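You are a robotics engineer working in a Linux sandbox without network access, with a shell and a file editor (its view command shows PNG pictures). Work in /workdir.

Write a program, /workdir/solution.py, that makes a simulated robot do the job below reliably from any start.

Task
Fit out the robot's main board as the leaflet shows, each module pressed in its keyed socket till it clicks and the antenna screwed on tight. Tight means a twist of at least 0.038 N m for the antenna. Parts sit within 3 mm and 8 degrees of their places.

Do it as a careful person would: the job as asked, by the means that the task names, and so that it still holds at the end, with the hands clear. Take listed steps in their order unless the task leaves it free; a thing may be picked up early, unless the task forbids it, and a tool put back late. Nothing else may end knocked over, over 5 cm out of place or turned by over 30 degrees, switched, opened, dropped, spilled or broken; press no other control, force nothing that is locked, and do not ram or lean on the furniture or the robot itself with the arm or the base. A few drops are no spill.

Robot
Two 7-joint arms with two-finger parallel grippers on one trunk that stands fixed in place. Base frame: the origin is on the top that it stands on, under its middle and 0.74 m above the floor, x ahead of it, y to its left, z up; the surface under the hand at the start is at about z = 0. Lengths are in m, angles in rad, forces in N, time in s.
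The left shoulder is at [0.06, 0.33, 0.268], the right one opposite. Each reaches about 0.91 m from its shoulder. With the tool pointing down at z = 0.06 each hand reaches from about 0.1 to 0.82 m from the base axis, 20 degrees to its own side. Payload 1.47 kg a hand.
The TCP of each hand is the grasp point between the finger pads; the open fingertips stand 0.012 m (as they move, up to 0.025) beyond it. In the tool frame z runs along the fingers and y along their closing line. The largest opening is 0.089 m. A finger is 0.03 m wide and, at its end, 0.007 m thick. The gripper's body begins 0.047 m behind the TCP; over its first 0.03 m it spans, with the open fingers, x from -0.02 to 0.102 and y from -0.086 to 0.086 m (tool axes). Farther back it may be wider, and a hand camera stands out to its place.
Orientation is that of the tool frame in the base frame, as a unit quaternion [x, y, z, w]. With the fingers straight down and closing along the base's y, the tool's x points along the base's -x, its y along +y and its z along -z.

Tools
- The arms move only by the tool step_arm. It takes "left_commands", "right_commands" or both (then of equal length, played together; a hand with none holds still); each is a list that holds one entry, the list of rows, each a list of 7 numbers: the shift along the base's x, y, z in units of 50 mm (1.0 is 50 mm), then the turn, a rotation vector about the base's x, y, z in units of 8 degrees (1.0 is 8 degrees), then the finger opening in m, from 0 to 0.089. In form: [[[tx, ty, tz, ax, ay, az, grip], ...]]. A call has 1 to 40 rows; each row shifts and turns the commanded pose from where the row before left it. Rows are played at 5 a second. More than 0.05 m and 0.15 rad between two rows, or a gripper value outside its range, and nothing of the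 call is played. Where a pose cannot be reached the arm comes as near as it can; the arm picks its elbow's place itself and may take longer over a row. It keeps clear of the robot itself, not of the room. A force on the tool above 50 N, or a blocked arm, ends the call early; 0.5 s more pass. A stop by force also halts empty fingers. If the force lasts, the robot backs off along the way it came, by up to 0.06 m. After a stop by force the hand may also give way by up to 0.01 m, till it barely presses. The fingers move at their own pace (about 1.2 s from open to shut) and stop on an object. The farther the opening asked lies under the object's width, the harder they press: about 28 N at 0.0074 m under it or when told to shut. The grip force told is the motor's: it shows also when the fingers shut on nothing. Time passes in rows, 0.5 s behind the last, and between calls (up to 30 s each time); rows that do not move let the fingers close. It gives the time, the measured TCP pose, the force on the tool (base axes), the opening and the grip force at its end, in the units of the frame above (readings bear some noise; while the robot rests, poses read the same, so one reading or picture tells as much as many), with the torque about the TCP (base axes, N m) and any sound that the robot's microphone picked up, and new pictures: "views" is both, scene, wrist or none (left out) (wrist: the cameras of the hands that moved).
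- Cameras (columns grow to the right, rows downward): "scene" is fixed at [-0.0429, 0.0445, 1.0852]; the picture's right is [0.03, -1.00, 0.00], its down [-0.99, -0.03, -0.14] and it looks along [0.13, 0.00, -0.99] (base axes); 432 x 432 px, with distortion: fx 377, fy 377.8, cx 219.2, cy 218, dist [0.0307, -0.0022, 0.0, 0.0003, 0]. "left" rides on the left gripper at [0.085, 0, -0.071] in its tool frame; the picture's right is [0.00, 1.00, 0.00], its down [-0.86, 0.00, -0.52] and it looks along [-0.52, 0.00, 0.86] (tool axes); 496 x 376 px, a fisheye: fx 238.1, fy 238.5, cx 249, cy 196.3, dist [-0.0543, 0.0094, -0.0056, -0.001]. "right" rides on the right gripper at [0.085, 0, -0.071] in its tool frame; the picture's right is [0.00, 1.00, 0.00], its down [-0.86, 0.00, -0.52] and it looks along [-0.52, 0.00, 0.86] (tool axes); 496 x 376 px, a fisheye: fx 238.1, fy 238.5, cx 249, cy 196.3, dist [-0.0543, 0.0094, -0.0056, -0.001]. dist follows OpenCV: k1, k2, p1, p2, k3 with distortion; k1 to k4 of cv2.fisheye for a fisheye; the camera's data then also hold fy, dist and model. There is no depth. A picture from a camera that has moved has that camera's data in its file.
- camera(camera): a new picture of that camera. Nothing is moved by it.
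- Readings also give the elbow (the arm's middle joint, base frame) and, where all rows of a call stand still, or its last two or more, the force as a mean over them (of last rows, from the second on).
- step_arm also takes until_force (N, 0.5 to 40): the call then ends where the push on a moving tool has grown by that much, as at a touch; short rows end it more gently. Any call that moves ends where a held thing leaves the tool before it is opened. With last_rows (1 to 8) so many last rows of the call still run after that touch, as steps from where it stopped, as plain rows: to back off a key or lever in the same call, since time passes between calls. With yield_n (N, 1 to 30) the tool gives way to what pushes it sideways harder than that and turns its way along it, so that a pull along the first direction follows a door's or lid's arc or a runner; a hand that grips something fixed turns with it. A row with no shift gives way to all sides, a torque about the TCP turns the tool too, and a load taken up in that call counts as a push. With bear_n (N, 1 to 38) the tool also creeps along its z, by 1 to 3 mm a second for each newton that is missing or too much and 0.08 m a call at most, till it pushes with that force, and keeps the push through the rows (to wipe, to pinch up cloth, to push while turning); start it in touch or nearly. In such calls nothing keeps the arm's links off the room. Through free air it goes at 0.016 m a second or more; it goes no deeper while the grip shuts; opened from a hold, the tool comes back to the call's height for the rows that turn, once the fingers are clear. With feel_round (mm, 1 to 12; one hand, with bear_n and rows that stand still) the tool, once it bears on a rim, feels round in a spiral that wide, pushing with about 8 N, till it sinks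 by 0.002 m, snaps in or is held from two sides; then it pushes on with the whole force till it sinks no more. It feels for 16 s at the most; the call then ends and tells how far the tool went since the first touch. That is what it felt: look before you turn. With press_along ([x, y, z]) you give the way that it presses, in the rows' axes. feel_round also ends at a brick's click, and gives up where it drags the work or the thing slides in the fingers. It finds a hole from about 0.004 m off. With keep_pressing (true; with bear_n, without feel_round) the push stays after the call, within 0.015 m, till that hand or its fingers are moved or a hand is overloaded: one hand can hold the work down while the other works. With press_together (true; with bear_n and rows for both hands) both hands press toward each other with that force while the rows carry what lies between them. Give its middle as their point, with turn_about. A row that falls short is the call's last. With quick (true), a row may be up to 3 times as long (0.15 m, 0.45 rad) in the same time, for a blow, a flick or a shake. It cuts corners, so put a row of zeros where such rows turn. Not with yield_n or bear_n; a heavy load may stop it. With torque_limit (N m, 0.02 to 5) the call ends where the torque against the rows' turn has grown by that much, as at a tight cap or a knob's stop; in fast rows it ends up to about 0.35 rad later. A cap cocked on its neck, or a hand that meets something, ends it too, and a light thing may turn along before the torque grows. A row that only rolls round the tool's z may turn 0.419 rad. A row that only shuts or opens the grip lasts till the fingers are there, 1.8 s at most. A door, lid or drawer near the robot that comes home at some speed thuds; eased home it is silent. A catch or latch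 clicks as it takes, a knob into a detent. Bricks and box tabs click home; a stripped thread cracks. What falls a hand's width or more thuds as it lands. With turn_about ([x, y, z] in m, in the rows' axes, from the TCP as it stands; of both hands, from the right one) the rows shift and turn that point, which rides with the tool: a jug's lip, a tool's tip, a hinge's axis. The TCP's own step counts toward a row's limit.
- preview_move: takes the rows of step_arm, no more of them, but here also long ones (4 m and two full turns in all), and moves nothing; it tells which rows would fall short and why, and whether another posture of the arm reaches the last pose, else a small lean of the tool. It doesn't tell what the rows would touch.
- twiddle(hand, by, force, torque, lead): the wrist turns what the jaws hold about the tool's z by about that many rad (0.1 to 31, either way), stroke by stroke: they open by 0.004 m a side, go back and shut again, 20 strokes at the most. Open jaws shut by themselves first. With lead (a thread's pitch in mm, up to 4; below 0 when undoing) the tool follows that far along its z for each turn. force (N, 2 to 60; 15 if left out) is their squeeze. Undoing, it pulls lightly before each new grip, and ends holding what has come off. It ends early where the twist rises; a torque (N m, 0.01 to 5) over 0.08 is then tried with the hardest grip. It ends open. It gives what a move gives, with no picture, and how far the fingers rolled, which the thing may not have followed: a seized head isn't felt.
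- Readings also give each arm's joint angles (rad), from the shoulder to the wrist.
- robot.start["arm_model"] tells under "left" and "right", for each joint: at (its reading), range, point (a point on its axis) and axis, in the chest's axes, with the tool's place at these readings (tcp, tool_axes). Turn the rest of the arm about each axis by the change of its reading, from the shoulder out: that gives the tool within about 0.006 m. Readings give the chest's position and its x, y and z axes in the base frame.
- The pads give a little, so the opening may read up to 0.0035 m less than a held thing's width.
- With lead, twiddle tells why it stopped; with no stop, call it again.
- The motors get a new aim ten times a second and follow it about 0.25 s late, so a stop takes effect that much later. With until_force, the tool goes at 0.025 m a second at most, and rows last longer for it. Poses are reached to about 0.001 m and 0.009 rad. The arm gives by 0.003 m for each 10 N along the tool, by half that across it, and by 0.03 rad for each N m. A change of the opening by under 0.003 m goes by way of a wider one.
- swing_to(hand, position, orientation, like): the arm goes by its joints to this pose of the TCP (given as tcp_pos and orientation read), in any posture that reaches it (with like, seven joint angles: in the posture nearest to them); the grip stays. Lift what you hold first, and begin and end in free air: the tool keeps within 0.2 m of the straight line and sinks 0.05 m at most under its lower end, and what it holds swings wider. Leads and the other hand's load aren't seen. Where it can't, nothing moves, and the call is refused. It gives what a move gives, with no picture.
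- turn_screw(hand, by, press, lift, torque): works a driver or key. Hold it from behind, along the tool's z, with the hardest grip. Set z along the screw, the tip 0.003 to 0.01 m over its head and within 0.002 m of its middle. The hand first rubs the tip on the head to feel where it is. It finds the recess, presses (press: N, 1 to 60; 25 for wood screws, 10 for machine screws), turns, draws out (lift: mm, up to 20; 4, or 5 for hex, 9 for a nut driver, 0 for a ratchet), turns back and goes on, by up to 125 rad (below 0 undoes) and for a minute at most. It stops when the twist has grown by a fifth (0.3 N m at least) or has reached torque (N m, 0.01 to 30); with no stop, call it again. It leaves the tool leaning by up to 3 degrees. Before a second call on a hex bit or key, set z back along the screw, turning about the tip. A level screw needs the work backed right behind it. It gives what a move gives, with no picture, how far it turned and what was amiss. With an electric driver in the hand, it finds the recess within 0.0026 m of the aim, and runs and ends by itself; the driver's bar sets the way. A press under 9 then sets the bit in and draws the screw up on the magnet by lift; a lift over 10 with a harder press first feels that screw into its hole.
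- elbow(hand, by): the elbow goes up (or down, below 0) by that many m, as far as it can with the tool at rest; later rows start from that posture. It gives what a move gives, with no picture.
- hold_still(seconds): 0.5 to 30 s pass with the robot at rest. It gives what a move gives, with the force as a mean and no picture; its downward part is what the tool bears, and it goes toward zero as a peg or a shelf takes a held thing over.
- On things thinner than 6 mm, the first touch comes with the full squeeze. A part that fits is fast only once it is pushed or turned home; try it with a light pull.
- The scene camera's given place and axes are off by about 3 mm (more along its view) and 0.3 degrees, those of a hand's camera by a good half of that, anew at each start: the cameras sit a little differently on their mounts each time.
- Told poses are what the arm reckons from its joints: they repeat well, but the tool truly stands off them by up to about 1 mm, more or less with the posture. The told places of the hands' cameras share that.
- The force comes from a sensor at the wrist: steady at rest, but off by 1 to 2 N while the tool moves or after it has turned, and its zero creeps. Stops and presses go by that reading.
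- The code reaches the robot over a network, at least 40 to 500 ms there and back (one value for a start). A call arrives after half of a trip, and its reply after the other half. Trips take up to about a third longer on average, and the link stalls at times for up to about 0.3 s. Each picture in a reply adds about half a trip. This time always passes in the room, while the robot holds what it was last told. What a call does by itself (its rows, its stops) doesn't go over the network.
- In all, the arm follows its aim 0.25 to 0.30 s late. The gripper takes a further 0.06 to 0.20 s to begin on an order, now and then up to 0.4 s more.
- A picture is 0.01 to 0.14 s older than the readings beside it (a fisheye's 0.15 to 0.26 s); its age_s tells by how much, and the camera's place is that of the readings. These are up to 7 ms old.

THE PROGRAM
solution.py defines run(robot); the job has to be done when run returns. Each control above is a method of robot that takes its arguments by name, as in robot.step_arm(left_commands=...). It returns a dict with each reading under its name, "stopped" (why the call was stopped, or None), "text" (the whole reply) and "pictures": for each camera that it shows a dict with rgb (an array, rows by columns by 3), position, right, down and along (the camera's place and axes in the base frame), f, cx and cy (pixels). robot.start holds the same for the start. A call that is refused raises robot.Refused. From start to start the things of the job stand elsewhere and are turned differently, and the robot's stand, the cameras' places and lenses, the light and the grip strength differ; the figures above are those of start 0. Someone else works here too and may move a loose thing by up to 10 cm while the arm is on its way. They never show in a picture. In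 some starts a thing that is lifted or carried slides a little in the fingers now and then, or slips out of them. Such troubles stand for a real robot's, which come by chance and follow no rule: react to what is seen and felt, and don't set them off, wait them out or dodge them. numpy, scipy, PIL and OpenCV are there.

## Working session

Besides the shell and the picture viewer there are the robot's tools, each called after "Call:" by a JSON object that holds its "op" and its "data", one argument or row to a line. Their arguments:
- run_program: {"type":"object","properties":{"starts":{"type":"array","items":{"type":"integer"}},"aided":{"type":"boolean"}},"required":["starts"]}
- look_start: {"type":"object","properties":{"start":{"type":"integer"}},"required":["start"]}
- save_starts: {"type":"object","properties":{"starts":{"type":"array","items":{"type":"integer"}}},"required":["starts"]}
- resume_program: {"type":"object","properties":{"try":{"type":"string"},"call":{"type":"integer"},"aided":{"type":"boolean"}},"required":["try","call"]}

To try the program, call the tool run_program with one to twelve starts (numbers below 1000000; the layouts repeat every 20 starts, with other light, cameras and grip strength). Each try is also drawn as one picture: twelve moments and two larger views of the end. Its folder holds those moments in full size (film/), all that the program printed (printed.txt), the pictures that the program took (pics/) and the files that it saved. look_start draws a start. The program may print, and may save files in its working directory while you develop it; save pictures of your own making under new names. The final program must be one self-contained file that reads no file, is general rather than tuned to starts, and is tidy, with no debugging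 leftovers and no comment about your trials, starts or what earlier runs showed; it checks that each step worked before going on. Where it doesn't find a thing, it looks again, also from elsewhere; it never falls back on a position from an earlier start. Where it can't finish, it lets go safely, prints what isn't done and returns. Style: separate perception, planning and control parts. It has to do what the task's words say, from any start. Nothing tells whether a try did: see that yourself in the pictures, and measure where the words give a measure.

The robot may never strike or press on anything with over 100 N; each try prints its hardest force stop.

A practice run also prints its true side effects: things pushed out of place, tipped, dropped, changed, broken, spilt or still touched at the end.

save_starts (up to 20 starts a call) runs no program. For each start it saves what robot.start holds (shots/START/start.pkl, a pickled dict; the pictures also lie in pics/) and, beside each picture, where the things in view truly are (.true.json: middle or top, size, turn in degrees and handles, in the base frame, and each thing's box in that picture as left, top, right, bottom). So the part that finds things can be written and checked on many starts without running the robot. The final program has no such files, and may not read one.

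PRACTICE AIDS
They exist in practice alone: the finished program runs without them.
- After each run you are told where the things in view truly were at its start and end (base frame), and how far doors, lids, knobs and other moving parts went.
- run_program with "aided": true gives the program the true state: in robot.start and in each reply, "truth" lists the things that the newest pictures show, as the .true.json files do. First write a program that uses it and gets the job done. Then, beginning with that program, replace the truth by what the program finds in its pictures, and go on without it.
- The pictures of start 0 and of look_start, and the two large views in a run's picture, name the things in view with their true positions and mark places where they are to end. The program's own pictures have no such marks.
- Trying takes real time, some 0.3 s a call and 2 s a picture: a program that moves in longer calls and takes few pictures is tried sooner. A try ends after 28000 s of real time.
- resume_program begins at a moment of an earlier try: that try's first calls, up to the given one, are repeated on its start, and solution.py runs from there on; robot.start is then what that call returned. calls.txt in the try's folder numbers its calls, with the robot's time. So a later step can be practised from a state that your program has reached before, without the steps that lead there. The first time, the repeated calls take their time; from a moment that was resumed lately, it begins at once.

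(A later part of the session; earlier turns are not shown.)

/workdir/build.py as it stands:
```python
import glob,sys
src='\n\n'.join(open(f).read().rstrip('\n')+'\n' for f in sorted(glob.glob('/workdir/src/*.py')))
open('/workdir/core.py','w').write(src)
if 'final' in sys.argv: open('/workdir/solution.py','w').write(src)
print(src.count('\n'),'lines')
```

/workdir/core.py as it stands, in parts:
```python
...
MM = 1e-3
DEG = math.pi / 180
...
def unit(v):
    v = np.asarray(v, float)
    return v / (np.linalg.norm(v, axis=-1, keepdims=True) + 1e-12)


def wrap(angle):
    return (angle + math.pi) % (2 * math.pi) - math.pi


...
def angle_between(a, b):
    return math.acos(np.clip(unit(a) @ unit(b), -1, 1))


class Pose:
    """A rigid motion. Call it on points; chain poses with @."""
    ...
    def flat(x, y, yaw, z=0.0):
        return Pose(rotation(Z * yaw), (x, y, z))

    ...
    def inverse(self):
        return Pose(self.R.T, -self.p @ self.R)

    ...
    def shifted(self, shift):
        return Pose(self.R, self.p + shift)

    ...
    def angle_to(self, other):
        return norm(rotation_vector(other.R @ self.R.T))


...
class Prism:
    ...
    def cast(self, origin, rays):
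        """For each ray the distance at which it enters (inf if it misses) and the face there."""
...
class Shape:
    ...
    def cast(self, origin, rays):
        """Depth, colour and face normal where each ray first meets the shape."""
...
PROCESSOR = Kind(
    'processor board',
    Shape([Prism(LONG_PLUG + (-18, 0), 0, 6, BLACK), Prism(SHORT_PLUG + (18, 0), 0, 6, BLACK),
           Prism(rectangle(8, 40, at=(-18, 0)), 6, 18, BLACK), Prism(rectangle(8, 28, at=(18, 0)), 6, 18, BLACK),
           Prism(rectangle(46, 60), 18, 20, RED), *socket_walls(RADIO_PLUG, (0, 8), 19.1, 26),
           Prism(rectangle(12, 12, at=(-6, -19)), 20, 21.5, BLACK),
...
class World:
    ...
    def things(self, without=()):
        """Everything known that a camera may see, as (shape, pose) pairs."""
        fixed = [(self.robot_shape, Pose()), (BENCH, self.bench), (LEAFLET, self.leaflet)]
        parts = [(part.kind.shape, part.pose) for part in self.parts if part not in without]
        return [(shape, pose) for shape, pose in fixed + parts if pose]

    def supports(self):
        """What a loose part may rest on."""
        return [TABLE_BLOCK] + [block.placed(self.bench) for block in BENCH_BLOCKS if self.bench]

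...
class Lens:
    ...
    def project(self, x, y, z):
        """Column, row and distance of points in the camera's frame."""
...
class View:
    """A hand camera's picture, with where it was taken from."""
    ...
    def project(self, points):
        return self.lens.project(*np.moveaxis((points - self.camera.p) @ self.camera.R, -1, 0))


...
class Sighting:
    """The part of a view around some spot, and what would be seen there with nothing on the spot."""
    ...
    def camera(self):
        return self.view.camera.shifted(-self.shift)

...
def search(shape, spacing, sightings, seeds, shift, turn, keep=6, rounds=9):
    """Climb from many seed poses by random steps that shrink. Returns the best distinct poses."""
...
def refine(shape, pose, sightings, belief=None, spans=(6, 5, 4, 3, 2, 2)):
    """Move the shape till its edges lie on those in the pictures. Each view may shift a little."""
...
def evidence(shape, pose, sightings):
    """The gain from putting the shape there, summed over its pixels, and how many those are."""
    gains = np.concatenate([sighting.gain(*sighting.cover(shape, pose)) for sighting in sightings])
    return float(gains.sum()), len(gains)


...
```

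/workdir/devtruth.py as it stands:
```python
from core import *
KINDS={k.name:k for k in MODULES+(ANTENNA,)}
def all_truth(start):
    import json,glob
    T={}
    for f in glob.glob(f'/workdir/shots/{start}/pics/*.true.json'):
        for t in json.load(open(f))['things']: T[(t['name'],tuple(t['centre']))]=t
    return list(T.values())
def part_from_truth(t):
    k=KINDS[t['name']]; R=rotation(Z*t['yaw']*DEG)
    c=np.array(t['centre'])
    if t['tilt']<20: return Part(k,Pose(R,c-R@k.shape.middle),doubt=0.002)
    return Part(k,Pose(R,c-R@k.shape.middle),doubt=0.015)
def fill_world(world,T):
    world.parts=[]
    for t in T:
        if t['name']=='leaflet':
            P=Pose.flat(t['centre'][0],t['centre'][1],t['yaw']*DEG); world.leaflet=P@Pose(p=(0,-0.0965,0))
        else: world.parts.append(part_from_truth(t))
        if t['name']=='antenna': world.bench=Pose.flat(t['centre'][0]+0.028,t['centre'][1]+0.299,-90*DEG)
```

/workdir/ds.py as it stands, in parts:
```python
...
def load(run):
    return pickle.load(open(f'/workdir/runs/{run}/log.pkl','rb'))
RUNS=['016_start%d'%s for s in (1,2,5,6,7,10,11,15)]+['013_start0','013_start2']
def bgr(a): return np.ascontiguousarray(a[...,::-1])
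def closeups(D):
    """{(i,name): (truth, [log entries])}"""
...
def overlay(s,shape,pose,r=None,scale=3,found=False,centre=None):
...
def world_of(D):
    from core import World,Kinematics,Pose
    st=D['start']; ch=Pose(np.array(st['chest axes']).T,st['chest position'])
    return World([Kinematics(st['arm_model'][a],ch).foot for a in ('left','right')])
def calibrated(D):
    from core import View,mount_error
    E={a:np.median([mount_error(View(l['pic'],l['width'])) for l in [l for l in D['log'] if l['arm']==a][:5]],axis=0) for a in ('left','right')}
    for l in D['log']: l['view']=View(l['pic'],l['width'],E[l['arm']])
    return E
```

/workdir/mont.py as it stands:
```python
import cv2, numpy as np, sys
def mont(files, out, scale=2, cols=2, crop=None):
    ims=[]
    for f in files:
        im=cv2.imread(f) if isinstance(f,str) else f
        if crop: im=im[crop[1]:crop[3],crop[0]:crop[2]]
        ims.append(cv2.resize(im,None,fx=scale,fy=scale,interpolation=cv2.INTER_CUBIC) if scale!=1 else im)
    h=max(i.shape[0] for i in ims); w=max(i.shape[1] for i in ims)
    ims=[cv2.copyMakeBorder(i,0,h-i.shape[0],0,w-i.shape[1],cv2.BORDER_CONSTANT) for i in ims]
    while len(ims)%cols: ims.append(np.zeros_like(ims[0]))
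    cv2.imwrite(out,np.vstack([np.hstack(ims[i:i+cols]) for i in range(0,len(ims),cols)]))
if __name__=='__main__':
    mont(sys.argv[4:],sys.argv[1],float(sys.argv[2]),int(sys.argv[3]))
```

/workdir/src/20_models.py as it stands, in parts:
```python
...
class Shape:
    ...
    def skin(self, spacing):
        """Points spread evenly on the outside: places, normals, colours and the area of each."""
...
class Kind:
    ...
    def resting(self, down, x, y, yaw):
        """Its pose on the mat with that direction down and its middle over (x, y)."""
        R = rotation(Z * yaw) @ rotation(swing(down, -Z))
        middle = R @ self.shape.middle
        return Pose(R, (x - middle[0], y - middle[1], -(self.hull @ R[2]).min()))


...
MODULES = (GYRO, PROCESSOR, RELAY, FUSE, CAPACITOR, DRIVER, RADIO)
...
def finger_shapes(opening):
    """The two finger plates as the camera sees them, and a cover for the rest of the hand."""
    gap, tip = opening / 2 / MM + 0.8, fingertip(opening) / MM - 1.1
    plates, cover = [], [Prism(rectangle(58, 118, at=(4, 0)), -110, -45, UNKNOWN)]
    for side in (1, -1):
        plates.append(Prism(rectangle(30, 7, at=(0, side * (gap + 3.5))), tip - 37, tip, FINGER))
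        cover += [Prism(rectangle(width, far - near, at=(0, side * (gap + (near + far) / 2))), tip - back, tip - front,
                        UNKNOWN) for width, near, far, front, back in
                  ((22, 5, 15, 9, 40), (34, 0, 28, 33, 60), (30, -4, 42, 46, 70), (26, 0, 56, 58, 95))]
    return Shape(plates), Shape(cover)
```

```bash
cd /workdir; sed -i 's|opening / 2 / MM + 0.8, fingertip|opening / 2 / MM + 0.65, fingertip|' src/20_models.py; cat >> src/34_finding.py <<'EOF'


def spacing_for(kind):
    return round(kind.shape.reach / 4.2, 4)


def support_height(world, spot):
    heights = [block.pose.p[2] + block.half[2] for block in world.supports()
               if (np.abs(block.pose.inverse(spot))[:2] < block.half[:2]).all()]
    return max(heights)


def fit_part(world, kind, spot, sightings, keep=4):
    """The poses in which a part near a spot explains the sightings best, with their evidence."""
    lift = Z * support_height(world, spot)
    seeds = [kind.resting(down, *spot[:2], yaw * DEG).shifted(lift) for down in kind.rests for yaw in range(0, 360, 30)]
    rough = search(kind.shape, spacing_for(kind), sightings, seeds, (5 * MM,) * 3, (12 * DEG,) * 3, keep)
    fits = []
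    for pose in rough:
        pose = refine(kind.shape, pose, sightings)
        fits.append((*evidence(kind.shape, pose, sightings), pose, [s.shift for s in sightings]))
    return sorted(fits, key=lambda fit: -fit[0])
EOF
python3 build.py; cat > t6.py <<'EOF'
from ds import *
from core import *
from devtruth import KINDS
import time,sys
np.set_printoptions(precision=1,suppress=True,linewidth=220)
print({k.name:(len(k.rests),len(k.shape.skin(spacing_for(k))[0])) for k in MODULES})
rng=np.random.default_rng(1)
for ri in map(int,sys.argv[1:]):
    r=RUNS[ri]; D=load(r); W=world_of(D); E=calibrated(D); ims=[]
    a=[t for t in D['truth'] if t['name']=='antenna'][0]
    W.bench=Pose.flat(a['centre'][0]+.028,a['centre'][1]+.299,-90*DEG)
    for (i,nm),(t,ls) in closeups(D).items():
        if nm=='antenna': continue
        k=KINDS[nm]; c=np.array(t['centre']); spot=c+rng.normal(size=3)*0.004; t0=time.time()
        S=[Sighting(l['view'],W.things()+l['view'].hand,spot,k.shape.reach+0.02) for l in ls]; t1=time.time()
        F=fit_part(W,k,spot,S); g,n,p,sh=F[0]
        print(nm,'d',(p(k.shape.middle)-c)/MM,'tilt %.0f/%.0f yaw %.0f/%.0f'%(angle_between(p.R[:,2],Z)/DEG,t['tilt'],p.yaw/DEG,t['yaw']),'q %.2f'%(g/n),[(int(f[0]),int(f[2].angle_to(p)/DEG)) for f in F],'t %.1f %.1f'%(t1-t0,time.time()-t1))
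        for s,x in zip(S,sh): s.shift=x; ims.append(overlay(s,k.shape,p,r=55,scale=2))
    mont(ims,f'v/a{ri}.png',1,9)
EOF
python3 t6.py 0
```

```text
1418 lines
{'gyro module': (12, 132), 'processor board': (4, 155), 'relay': (8, 138), 'fuse': (8, 116), 'capacitor': (9, 225), 'driver card': (9, 151), 'radio module': (18, 161)}
fuse d [-0.7  0.4  1. ] tilt 1/0 yaw 138/-42 q 5.00 [(27991, 0), (27826, 179), (23629, 179), (23600, 178)] t 0.1 0.5
driver card d [-1.9  0.3  0.9] tilt 91/92 yaw 153/-26 q 4.08 [(66901, 0), (66892, 0), (66884, 0), (66883, 0)] t 0.1 0.7
driver card d [-0.8  0.8 -0.2] tilt 0/0 yaw -13/-13 q 3.00 [(32889, 0), (22861, 75), (21496, 44), (19388, 98)] t 0.2 0.6
fuse d [-1.1 -0.4  0.4] tilt 90/90 yaw -153/29 q 5.00 [(41566, 0), (41247, 176), (33119, 179), (32791, 178)] t 0.1 0.4
driver card d [-1.1 -0.5 -0. ] tilt 9/8 yaw 17/17 q 3.26 [(31022, 0), (25148, 90), (24001, 94), (20314, 88)] t 0.2 0.6
driver card d [-1.  -0.3 -0. ] tilt 1/0 yaw -117/-117 q 3.01 [(31222, 0), (28691, 88), (23869, 88), (21876, 44)] t 0.2 0.6
capacitor d [-1.5  0.5  1. ] tilt 0/0 yaw -179/-178 q 5.10 [(51972, 0), (51172, 8), (50702, 179), (50235, 164)] t 0.1 0.6
gyro module d [-0.9  0.5  0.5] tilt 3/2 yaw -61/-61 q 4.86 [(19712, 0), (19678, 0), (19300, 179), (19274, 179)] t 0.1 0.4
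capacitor d [-0.1 -0.2  0.5] tilt 0/0 yaw 64/63 q 4.91 [(45954, 0), (44020, 90), (43649, 89), (42963, 176)] t 0.1 0.5
radio module d [-1.1  0.4  0. ] tilt 138/137 yaw 79/-99 q 3.21 [(25377, 0), (25373, 0), (24193, 179), (24030, 179)] t 0.1 0.4
relay d [ 1.4  0.1 -0.2] tilt 1/0 yaw -102/-101 q 5.16 [(33707, 0), (32641, 175), (30108, 97), (25911, 120)] t 0.0 0.3
```

View /workdir/v/a0.png

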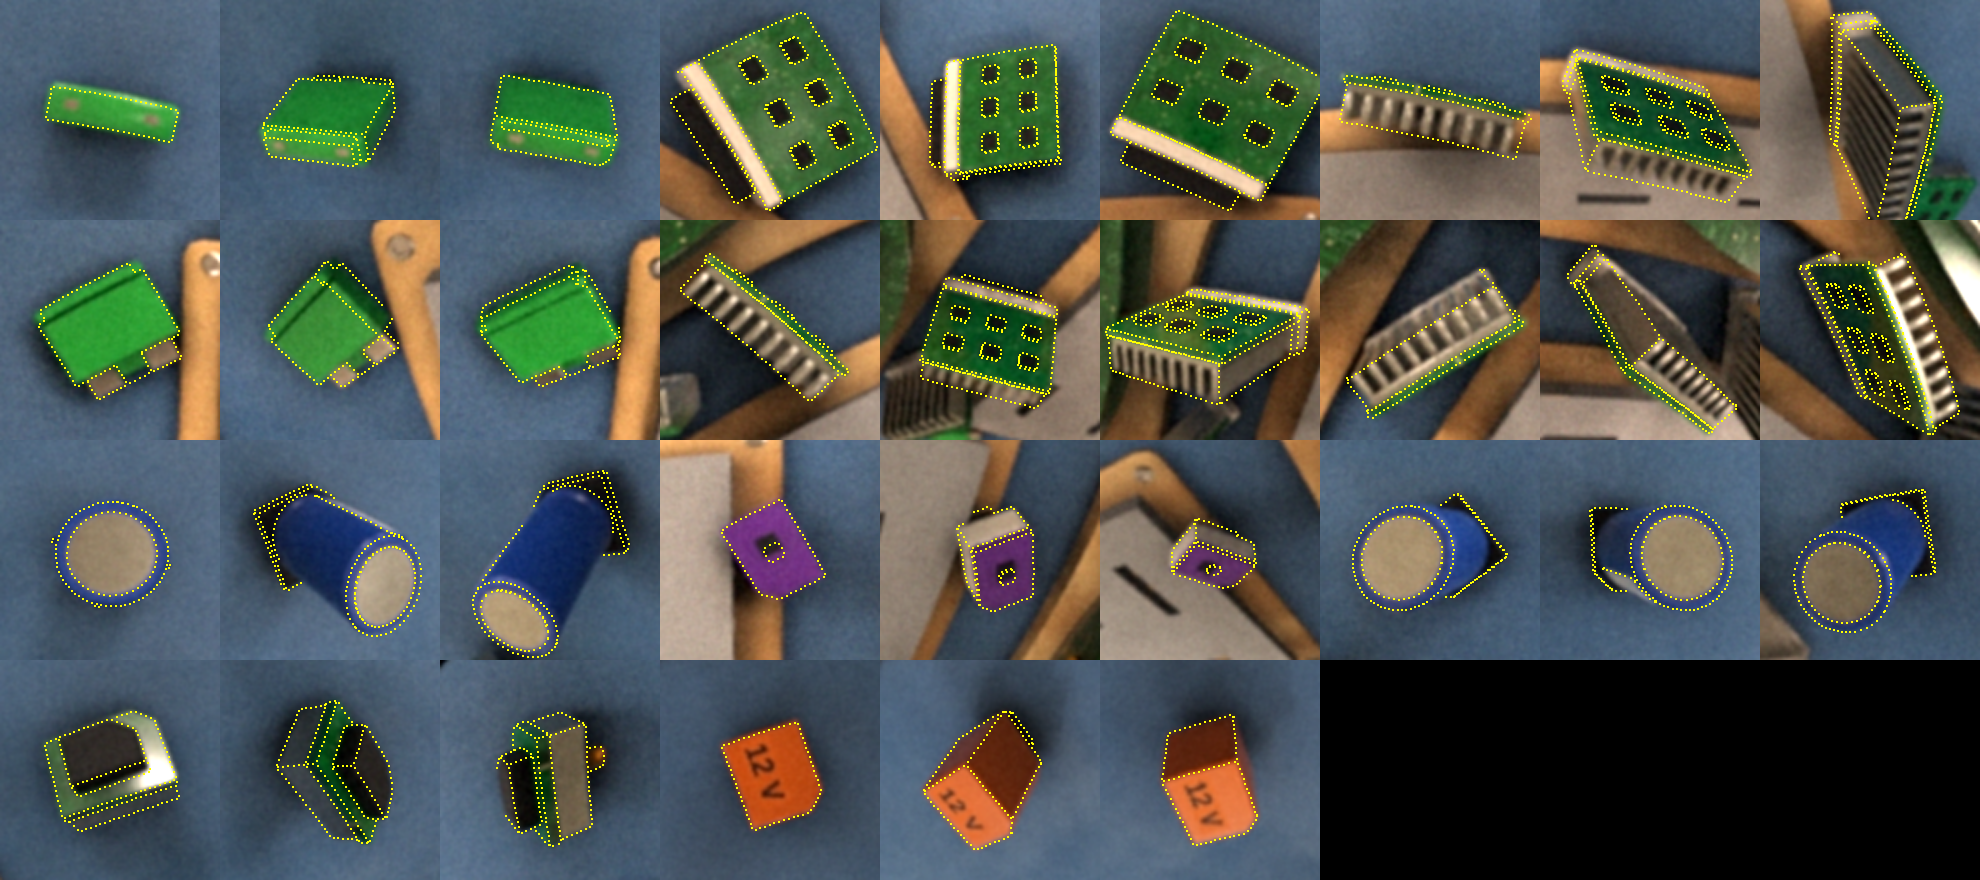

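```bash
cd /workdir; (python3 t6.py 1 2 3 4 > o1.txt &  python3 t6.py 5 6 7 8 9 > o2.txt; wait); cat o1.txt o2.txt | sed 's/ t [0-9. ]*$//; s/module//; s/card//' | grep -v "{"
```

```text
driver  d [ 0.4  0.6 -1.3] tilt 0/0 yaw 170/170 q 3.89 [(47144, 0), (36839, 90), (36430, 90), (34580, 93)]
gyro  d [ 0.4  0.  -0.1] tilt 4/0 yaw -113/66 q 4.95 [(10068, 0), (10047, 18), (10020, 1), (10012, 1)]
driver  d [-0.5 -1.3 -1.9] tilt 4/0 yaw 37/37 q 4.07 [(27704, 0), (27002, 7), (26989, 92), (26025, 4)]
capacitor d [-0.   0.1  0.2] tilt 0/0 yaw -73/-73 q 5.05 [(44418, 0), (44395, 0), (44255, 90), (44210, 89)]
capacitor d [ 0.3 -0.7 -0.8] tilt 0/0 yaw -27/-25 q 3.50 [(15895, 0), (15655, 90), (15527, 179), (15496, 178)]
driver  d [-0.9  1.1 -0.3] tilt 2/0 yaw -58/-58 q 3.98 [(36526, 0), (36232, 1), (32008, 90), (30053, 89)]
driver  d [-0.5  0.8 -0.1] tilt 2/0 yaw -97/-97 q 3.94 [(41167, 0), (39973, 4), (35663, 89), (31518, 89)]
fuse d [-0.3 -0.5  2.5] tilt 2/0 yaw -70/-70 q 4.04 [(15763, 0), (15745, 1), (15428, 177), (12929, 179)]
fuse d [-0.7 -0.1  2.1] tilt 4/0 yaw -11/-12 q 3.90 [(25222, 0), (25208, 179), (20418, 179), (20382, 173)]
driver  d [-0.4  0.3  0.4] tilt 0/0 yaw 94/94 q 3.09 [(31711, 0), (22853, 91), (22328, 88), (10886, 179)]
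driver  d [-0.8 -0.3  0.3] tilt 1/0 yaw 46/45 q 3.53 [(46081, 0), (45243, 3), (39243, 91), (35988, 88)]
gyro  d [-0.3  0.1  0.8] tilt 91/90 yaw -59/-62 q 3.20 [(12701, 0), (12693, 0), (12658, 0), (12226, 179)]
relay d [-1.2 -0.6  0.6] tilt 1/0 yaw 64/64 q 5.44 [(41837, 0), (40538, 179), (37487, 179), (37082, 89)]
capacitor d [ 0.5 -0.3  0.8] tilt 0/0 yaw 101/101 q 5.19 [(50875, 0), (50817, 0), (48926, 90), (47982, 36)]
radio  d [ 0.8  0.1 -0.1] tilt 2/0 yaw 95/94 q 3.67 [(28372, 0), (28370, 2), (27273, 179), (27271, 179)]
capacitor d [ 0.2 -0.5  0.8] tilt 0/0 yaw -70/-70 q 4.91 [(45145, 0), (41722, 179), (41701, 179), (41389, 90)]
fuse d [ 1.  -0.6  3.2] tilt 2/0 yaw 159/-21 q 3.79 [(19403, 0), (19384, 179), (16220, 179), (15973, 178)]
driver  d [ 0.4  0.2 -0.3] tilt 3/0 yaw -87/-87 q 3.56 [(20781, 0), (19468, 92), (17522, 95), (14614, 47)]
driver  d [0.1 0.1 0.2] tilt 3/0 yaw 20/20 q 3.65 [(40335, 0), (37180, 91), (35805, 87), (33912, 90)]
gyro  d [ 0.3 -0.8  0.6] tilt 2/0 yaw 158/159 q 5.19 [(23151, 0), (22214, 179), (22214, 179), (22208, 179)]
fuse d [ 1.4 -0.2  0.5] tilt 91/90 yaw -88/92 q 4.78 [(44701, 0), (44700, 179), (44283, 7), (37159, 179)]
driver  d [ 1.2 -0.7 -0.1] tilt 1/0 yaw 136/137 q 3.86 [(28684, 0), (22335, 93), (21082, 88), (20496, 90)]
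driver  d [ 0.2 -1.  -0. ] tilt 0/0 yaw 157/157 q 3.77 [(46334, 0), (37182, 89), (35827, 89), (35448, 90)]
capacitor d [ 0.1 -0.   0.1] tilt 93/91 yaw 57/56 q 5.54 [(73097, 0), (72625, 92), (71850, 89), (70350, 60)]
radio  d [ 1.  -0.   1.2] tilt 0/0 yaw 115/115 q 4.05 [(34878, 0), (34655, 1), (34620, 2), (33283, 179)]
relay d [ 1.4 -0.4  0.8] tilt 1/0 yaw -171/-171 q 5.73 [(45370, 0), (43403, 179), (43052, 90), (39478, 110)]
capacitor d [ 0.5 -0.5  0.8] tilt 0/0 yaw 94/94 q 4.71 [(23270, 0), (21836, 179), (21599, 90), (21113, 90)]
driver  d [0.8 0.9 0.5] tilt 1/0 yaw -113/-113 q 3.67 [(39801, 0), (35440, 6), (31523, 88), (29885, 90)]
fuse d [1.3 1.1 1.2] tilt 4/0 yaw -12/-12 q 3.26 [(15202, 0), (14369, 179), (14262, 179), (12879, 179)]
driver  d [1.6 2.  0.8] tilt 90/90 yaw 32/-177 q 4.00 [(75511, 0), (75506, 0), (75503, 0), (46987, 90)]
driver  d [ 0.7  1.6 -0.1] tilt 0/0 yaw 123/122 q 3.96 [(39720, 0), (30390, 83), (29759, 89), (20786, 179)]
driver  d [ 1.7 -0.1  1.5] tilt 1/0 yaw 49/49 q 3.65 [(32794, 0), (27196, 84), (26083, 90), (24342, 80)]
gyro  d [ 1.4 -0.1  0.9] tilt 1/0 yaw -141/-141 q 5.19 [(26226, 0), (25401, 179), (25058, 179), (25054, 179)]
fuse d [1.8 0.2 1.3] tilt 6/0 yaw -168/-171 q 3.30 [(19808, 0), (19736, 179), (16423, 176), (16232, 169)]
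capacitor d [2.2 0.9 1.7] tilt 1/0 yaw 165/165 q 1.28 [(14243, 0), (10796, 91), (10371, 78), (8469, 90)]
capacitor d [2.  0.4 1. ] tilt 0/0 yaw 57/56 q 5.07 [(57717, 0), (57701, 0), (55739, 90), (55711, 89)]
radio  d [1.7 0.7 0.9] tilt 138/137 yaw -106/73 q 3.86 [(30893, 0), (30848, 0), (30836, 0), (29203, 179)]
relay d [2.3 1.1 0.9] tilt 89/90 yaw -47/-92 q 5.61 [(49954, 0), (47739, 15), (46694, 23), (46137, 179)]
fuse d [-0.8  0.5 -0.3] tilt 92/90 yaw -162/16 q 4.98 [(42668, 0), (42622, 179), (42564, 178), (42292, 10)]
fuse d [-0.7  0.7  0.3] tilt 89/90 yaw 85/-100 q 4.92 [(35496, 0), (35416, 179), (35162, 175), (32356, 168)]
driver  d [-0.   0.2 -0.1] tilt 12/9 yaw -70/-68 q 3.13 [(31833, 0), (30921, 5), (26537, 102), (25689, 81)]
driver  d [ 0.5 -0.6 -0.6] tilt 0/0 yaw -172/-172 q 3.48 [(35531, 0), (35484, 0), (27811, 90), (26518, 87)]
driver  d [ 0.3 -0.  -0.9] tilt 1/0 yaw 46/46 q 3.44 [(31874, 0), (26224, 88), (25174, 17), (25066, 92)]
driver  d [ 0.1  0.1 -0.3] tilt 1/0 yaw 157/157 q 3.75 [(27094, 0), (22903, 88), (20917, 88), (17945, 65)]
relay d [ 0.4 -0.2  0.5] tilt 2/0 yaw 134/134 q 5.79 [(37418, 0), (36603, 179), (36048, 122), (34373, 89)]
gyro  d [ 0.3  0.1 -0.3] tilt 1/0 yaw 150/150 q 5.03 [(20871, 0), (20869, 0), (20167, 179), (20078, 179)]
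capacitor d [0.6 0.1 1. ] tilt 0/0 yaw 176/176 q 4.88 [(51594, 0), (51563, 0), (47718, 175), (47626, 90)]
capacitor d [ 0.6 -0.5 -0.4] tilt 0/0 yaw 25/25 q 4.88 [(46613, 0), (44322, 90), (43016, 68), (42857, 179)]
radio  d [ 0.8 -0.6 -0.8] tilt 7/0 yaw 30/-150 q 2.76 [(12378, 0), (12355, 3), (12037, 178), (11845, 173)]
driver  d [0.2 2.  0.5] tilt 1/0 yaw -80/-81 q 3.62 [(37349, 0), (37329, 1), (30751, 91), (28461, 87)]
driver  d [0.2 1.6 0.5] tilt 4/0 yaw -125/-125 q 3.53 [(25641, 0), (23212, 89), (22557, 87), (21514, 94)]
driver  d [-0.7  1.3 -1.5] tilt 2/0 yaw 169/169 q 3.48 [(30855, 0), (26592, 91), (23903, 92), (18084, 69)]
driver  d [0.2 1.6 0.1] tilt 1/0 yaw 155/154 q 3.69 [(46266, 0), (34539, 90), (32436, 87), (24313, 70)]
fuse d [0.7 1.8 2.6] tilt 1/0 yaw -1/179 q 3.94 [(23395, 0), (23320, 179), (23157, 2), (18848, 179)]
gyro  d [0.8 2.1 0.8] tilt 66/66 yaw -54/-54 q 3.40 [(16257, 0), (15895, 179), (15753, 179), (13146, 132)]
fuse d [1.2 1.7 2.3] tilt 1/0 yaw -95/85 q 4.27 [(24148, 0), (23918, 179), (23838, 2), (19808, 179)]
capacitor d [0.1 1.4 0. ] tilt 82/79 yaw 44/0 q 5.24 [(66870, 0), (66363, 91), (66301, 7), (65746, 76)]
capacitor d [0.7 0.8 0.2] tilt 0/0 yaw 94/94 q 4.84 [(50158, 0), (47506, 89), (46143, 89), (45562, 179)]
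radio  d [1.4 1.9 1. ] tilt 2/0 yaw -63/-64 q 3.20 [(18643, 0), (18310, 177), (17620, 179), (17400, 179)]
relay d [-0.  -0.8  0.2] tilt 1/0 yaw -128/-129 q 5.31 [(35249, 0), (34834, 179), (33618, 24), (31453, 88)]
fuse d [-1.4  1.   1.7] tilt 1/0 yaw 161/-19 q 4.21 [(24021, 0), (23078, 178), (19680, 179), (19669, 179)]
fuse d [-2.  -0.2  3.4] tilt 3/0 yaw -100/81 q 4.03 [(17870, 0), (17869, 179), (14520, 179), (13589, 108)]
driver  d [-1.9  1.3 -0.6] tilt 9/9 yaw -16/-16 q 3.13 [(35265, 0), (31056, 91), (29973, 89), (28786, 79)]
gyro  d [-1.7  0.6  0.2] tilt 1/0 yaw 35/35 q 4.97 [(23140, 0), (23133, 0), (22383, 179), (22361, 179)]
driver  d [-2.2  0.2 -0.1] tilt 13/13 yaw -90/-90 q 3.68 [(35699, 0), (32097, 91), (26012, 88), (25868, 108)]
driver  d [-0.7 -0.8 -1.2] tilt 2/0 yaw 103/103 q 3.74 [(37383, 0), (35845, 4), (35243, 10), (34143, 84)]
capacitor d [-0.4  0.5  0.9] tilt 0/0 yaw -134/-134 q 5.15 [(54891, 0), (53413, 90), (53395, 90), (50043, 179)]
driver  d [-0.8 -0.3 -1.1] tilt 1/0 yaw -82/-82 q 3.65 [(37277, 0), (37166, 0), (29418, 86), (29152, 89)]
relay d [-0.3  0.1  0.2] tilt 1/0 yaw 56/57 q 5.53 [(37961, 0), (37955, 0), (36177, 179), (33916, 90)]
capacitor d [-0.3  0.4  0.9] tilt 0/0 yaw 121/120 q 5.01 [(50763, 0), (48586, 21), (47056, 90), (45655, 90)]
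radio  d [-0.4  0.3 -0.5] tilt 2/0 yaw -74/-75 q 3.57 [(15604, 0), (15586, 2), (15581, 1), (15240, 179)]
driver  d [-0.8  0.4  1.1] tilt 1/0 yaw 107/107 q 2.60 [(31577, 0), (31357, 6), (25122, 89), (23684, 92)]
gyro  d [-1.  -0.2 -0.3] tilt 2/0 yaw -125/-126 q 4.99 [(13335, 0), (12971, 179), (12952, 179), (12876, 179)]
fuse d [-0.9 -0.3  0.6] tilt 93/0 yaw 83/81 q 3.64 [(13858, 0), (13398, 179), (12535, 84), (11405, 125)]
fuse d [-0.7  0.7  1.5] tilt 1/0 yaw 100/-80 q 4.44 [(24057, 0), (23576, 7), (19983, 176), (19946, 179)]
capacitor d [0.2 0.5 0.4] tilt 0/0 yaw -164/-165 q 4.99 [(53129, 0), (53110, 0), (49916, 90), (49853, 90)]
capacitor d [ 0.8 -1.4  1.4] tilt 0/0 yaw -95/-95 q 5.02 [(54209, 0), (50122, 179), (50114, 28), (49965, 178)]
radio  d [ 0.5 -1.2  0.3] tilt 4/4 yaw -45/-44 q 3.94 [(29351, 0), (29336, 0), (29325, 0), (28776, 179)]
relay d [ 0.3 -0.4  0.6] tilt 1/0 yaw -47/-47 q 5.43 [(39658, 0), (39014, 179), (36687, 121), (34753, 121)]
processor board d [-0.9  0.4  0.3] tilt 1/0 yaw -40/-40 q 4.19 [(94500, 0), (72735, 179), (58958, 178), (46966, 89)]
driver  d [ 0.6  0.2 -1.1] tilt 1/0 yaw 170/170 q 3.87 [(53138, 0), (53095, 0), (40022, 90), (39345, 93)]
driver  d [-0.  -0.1 -1.7] tilt 1/0 yaw -136/-136 q 3.76 [(26022, 0), (20473, 91), (20134, 90), (19880, 89)]
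gyro  d [ 0.3  0.2 -1.2] tilt 1/0 yaw 66/66 q 5.02 [(13947, 0), (13946, 0), (13939, 0), (13343, 179)]
driver  d [-1.3  0.2  0.4] tilt 2/0 yaw 36/37 q 3.27 [(19040, 0), (18514, 4), (17905, 85), (15973, 92)]
capacitor d [-1.7 -0.2  1.1] tilt 0/0 yaw -73/-73 q 1.98 [(19319, 0), (18381, 90), (16597, 37), (15644, 90)]
processor board d [-1.8 -0.9  0.7] tilt 6/6 yaw 178/178 q 4.12 [(132395, 0), (129501, 0), (98793, 179), (64982, 92)]
relay d [-1.4 -2.7  2.4] tilt 89/0 yaw -116/-113 q 4.57 [(20150, 0), (20103, 177), (19760, 139), (19011, 81)]
radio  d [ 0.6  0.5 -1. ] tilt 1/0 yaw -167/-167 q 4.14 [(27382, 0), (27351, 0), (27255, 0), (26428, 179)]
```

```bash
cd /workdir; cat > fitall.py <<'EOF'
from ds import *
from core import *
from devtruth import KINDS
import time,sys
rng=np.random.default_rng(1)
out=[]
for ri in map(int,sys.argv[2:]):
    r=RUNS[ri]; D=load(r); W=world_of(D); E=calibrated(D)
    a=[t for t in D['truth'] if t['name']=='antenna'][0]
    W.bench=Pose.flat(a['centre'][0]+.028,a['centre'][1]+.299,-90*DEG)
    for (i,nm),(t,ls) in closeups(D).items():
        if nm=='antenna': continue
        k=KINDS[nm]; c=np.array(t['centre']); spot=c+rng.normal(size=3)*0.004
        S=[Sighting(l['view'],W.things()+l['view'].hand,spot,k.shape.reach+0.02) for l in ls]
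        F=fit_part(W,k,spot,S); g,n,p,sh=F[0]
        tilt=angle_between(p.R[:,2],Z)/DEG
        ok=abs(tilt-t['tilt'])<8 and (tilt>45 or abs(wrap((p.yaw-t['yaw']*DEG)*(2 if k.reversible else 1)))<12*DEG) and g/n>2.2
        alt=[f for f in F if f[2].angle_to(p)>30*DEG and not (k.reversible and abs(f[2].R[:,2]@p.R[:,2]-1)<0.1)]
        out.append(dict(run=ri,i=i,name=nm,ok=ok,R=p.R,p=p.p,shifts=sh,q=g/n,truth=t,margin=g-alt[0][0] if alt else 9999,E=E,d=(p(k.shape.middle)-c),tilt=tilt,yaw=p.yaw/DEG))
        if not ok: print('BAD',r,i,nm,'tilt %.0f/%.0f yaw %.0f/%.0f q %.1f margin %.0f'%(tilt,t['tilt'],p.yaw/DEG,t['yaw'],g/n,out[-1]['margin']))
pickle.dump(out,open(sys.argv[1],'wb'))
EOF
cat >> ds.py <<'EOF'
def fits():
    """yield (record, kind, pose, sightings, world)"""
    from core import View,Pose,Sighting,DEG
    from devtruth import KINDS
    F=pickle.load(open('/workdir/f1.pkl','rb'))+pickle.load(open('/workdir/f2.pkl','rb')); cur=None
    for f in F:
        if f['run']!=cur:
            cur=f['run']; D=load(RUNS[cur]); C=closeups(D); W=world_of(D)
            a=[t for t in D['truth'] if t['name']=='antenna'][0]
            W.bench=Pose.flat(a['centre'][0]+.028,a['centre'][1]+.299,-90*DEG)
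        if not f['ok']: continue
        k=KINDS[f['name']]; p=Pose(f['R'],f['p']); S=[]
        for l,sh in zip(C[(f['i'],f['name'])][1],f['shifts']):
            v=View(l['pic'],l['width'],f['E'][l['arm']]); s=Sighting(v,W.things()+v.hand,p(k.shape.middle),k.shape.reach+0.02); s.shift=sh; S.append(s)
        yield f,k,p,S,W
EOF
cat > fitall.sh <<'EOF'
python3 fitall.py f1.pkl 0 1 2 3 4 & python3 fitall.py f2.pkl 5 6 7 8 9; wait
python3 - <<'E2'
import pickle,numpy as np
np.set_printoptions(precision=1,suppress=True,linewidth=200)
F=pickle.load(open('f1.pkl','rb'))+pickle.load(open('f2.pkl','rb'))
for n in sorted({f['name'] for f in F}):
    G=[f for f in F if f['name']==n and f['ok']]; U=[f for f in G if f['truth']['tilt']<1]
    ye=[((f['yaw']-f['truth']['yaw']+90)%180-90) for f in U]
    print(n,len(G),'dz %.1f+-%.1f'%(np.mean([f['d'][2] for f in U])*1e3,np.std([f['d'][2] for f in U])*1e3),'tilt rms %.1f'%np.sqrt(np.mean([f['tilt']**2 for f in U])),'yaw rms %.1f'%np.sqrt(np.mean(np.square(ye))),'q',np.percentile([f['q'] for f in G],[0,50]),'margins',np.sort([f['margin'] for f in G])[:6].round())
E2
EOF
bash fitall.sh
cat > tex.py <<'EOF'
from ds import *
from core import *
res=0.125*MM; N=480
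dirs={'+z':(Z,X,Y),'+x':(X,Y,Z),'-x':(-X,-Y,Z),'+y':(Y,-X,Z),'-y':(-Y,X,Z),'-z':(-Z,-X,Y)}
acc={}; geo={}
for f,k,p,S,W in fits():
    for dn,(n,a,b) in dirs.items():
        key=(k.name,dn)
        if key not in geo:
            g=(np.arange(0,N,2)-N/2+.5)*res*(1.2 if k is PROCESSOR else 0.9); A,B=np.meshgrid(g,-g); P0=k.shape.middle+A[...,None]*a+B[...,None]*b
            eye=k.shape.middle+n*10; rays=unit(P0.reshape(-1,3)-eye); d,c,nn=k.shape.cast(eye,rays)
            hit=np.isfinite(d).reshape(A.shape); idx=ndimage.distance_transform_edt(~hit,return_distances=False,return_indices=True)
            d=d.reshape(A.shape); lab=np.where(hit,np.round((d-9.9)*700)*20+c.reshape(A.shape),-1); d=d[idx[0],idx[1]]
            geo[key]=(eye+rays*d.reshape(-1,1),lab); acc[key]=[np.zeros(A.shape+(3,)),1e-9]
        P,lab=geo[key]
        for s in S:
            cs=unit(p.inverse(s.camera.p)-k.shape.middle)@n
            if cs>0.45:
                u,v,_=s.view.project(p(P)+s.shift); w=cs**8
                acc[key][0]+=w*cv2.remap(s.view.rgb,u.reshape(lab.shape).astype('f4'),v.reshape(lab.shape).astype('f4'),cv2.INTER_CUBIC); acc[key][1]+=w
ims=[]
for k in MODULES:
    for dn in dirs:
        a,w=acc[(k.name,dn)]; lab=geo[(k.name,dn)][1]; im=bgr((np.clip(a/w/255*1.2,0,1)**0.8*255).astype('u1'))
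        im=cv2.resize(im,None,fx=1.25,fy=1.25); lab=cv2.resize(lab.astype('f4'),None,fx=1.25,fy=1.25,interpolation=cv2.INTER_NEAREST)
        e=(np.abs(lab-np.roll(lab,1,0))>.5)|(np.abs(lab-np.roll(lab,1,1))>.5); e&=(np.indices(e.shape).sum(0)%4==0); im[e]=(0,255,255); cv2.putText(im,dn,(3,14),0,.5,(255,255,255)); ims.append(im)
mont(ims[:24],'v/a.png',1,6); mont(ims[24:],'v/b.png',1,6)
EOF
python3 tex.py 2>&1 | grep -v Warn
```

```text
BAD 016_start10 11 radio module tilt 7/0 yaw 30/-150 q 2.8 margin 341
BAD 013_start0 2 fuse tilt 93/0 yaw 83/81 q 3.6 margin 460
BAD 013_start2 6 capacitor tilt 0/0 yaw -73/-73 q 2.0 margin 938
BAD 013_start2 4 relay tilt 89/0 yaw -116/-113 q 4.6 margin 47
BAD 016_start7 6 capacitor tilt 1/0 yaw 165/165 q 1.3 margin 3543
capacitor 17 dz 0.6+-0.6 tilt rms 0.3 yaw rms 0.7 q [3.5 5. ] margins [ 156.  246.  308.  507. 1270. 1420.]
driver card 34 dz -0.3+-0.8 tilt rms 1.6 yaw rms 0.4 q [2.6 3.7] margins [ 161. 1135. 1385. 2429. 2530. 2996.]
fuse 15 dz 2.0+-0.8 tilt rms 3.7 yaw rms 0.5 q [3.2 4.2] margins [2375. 2877. 3219. 3350. 3373. 4074.]
gyro module 10 dz -0.0+-0.7 tilt rms 2.5 yaw rms 0.6 q [3.2 5. ] margins [362. 365. 370. 413. 426. 604.]
processor board 2 dz 0.3+-0.0 tilt rms 1.2 yaw rms 0.3 q [4.1 4.2] margins [21765. 33601.]
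radio module 8 dz 0.1+-0.8 tilt rms 1.7 yaw rms 0.7 q [3.2 3.8] margins [ 333.  364.  576.  953. 1184. 1252.]
relay 8 dz 0.4+-0.3 tilt rms 1.0 yaw rms 0.5 q [5.2 5.5] margins [ 415.  644.  815. 1066. 1116. 1249.]
```

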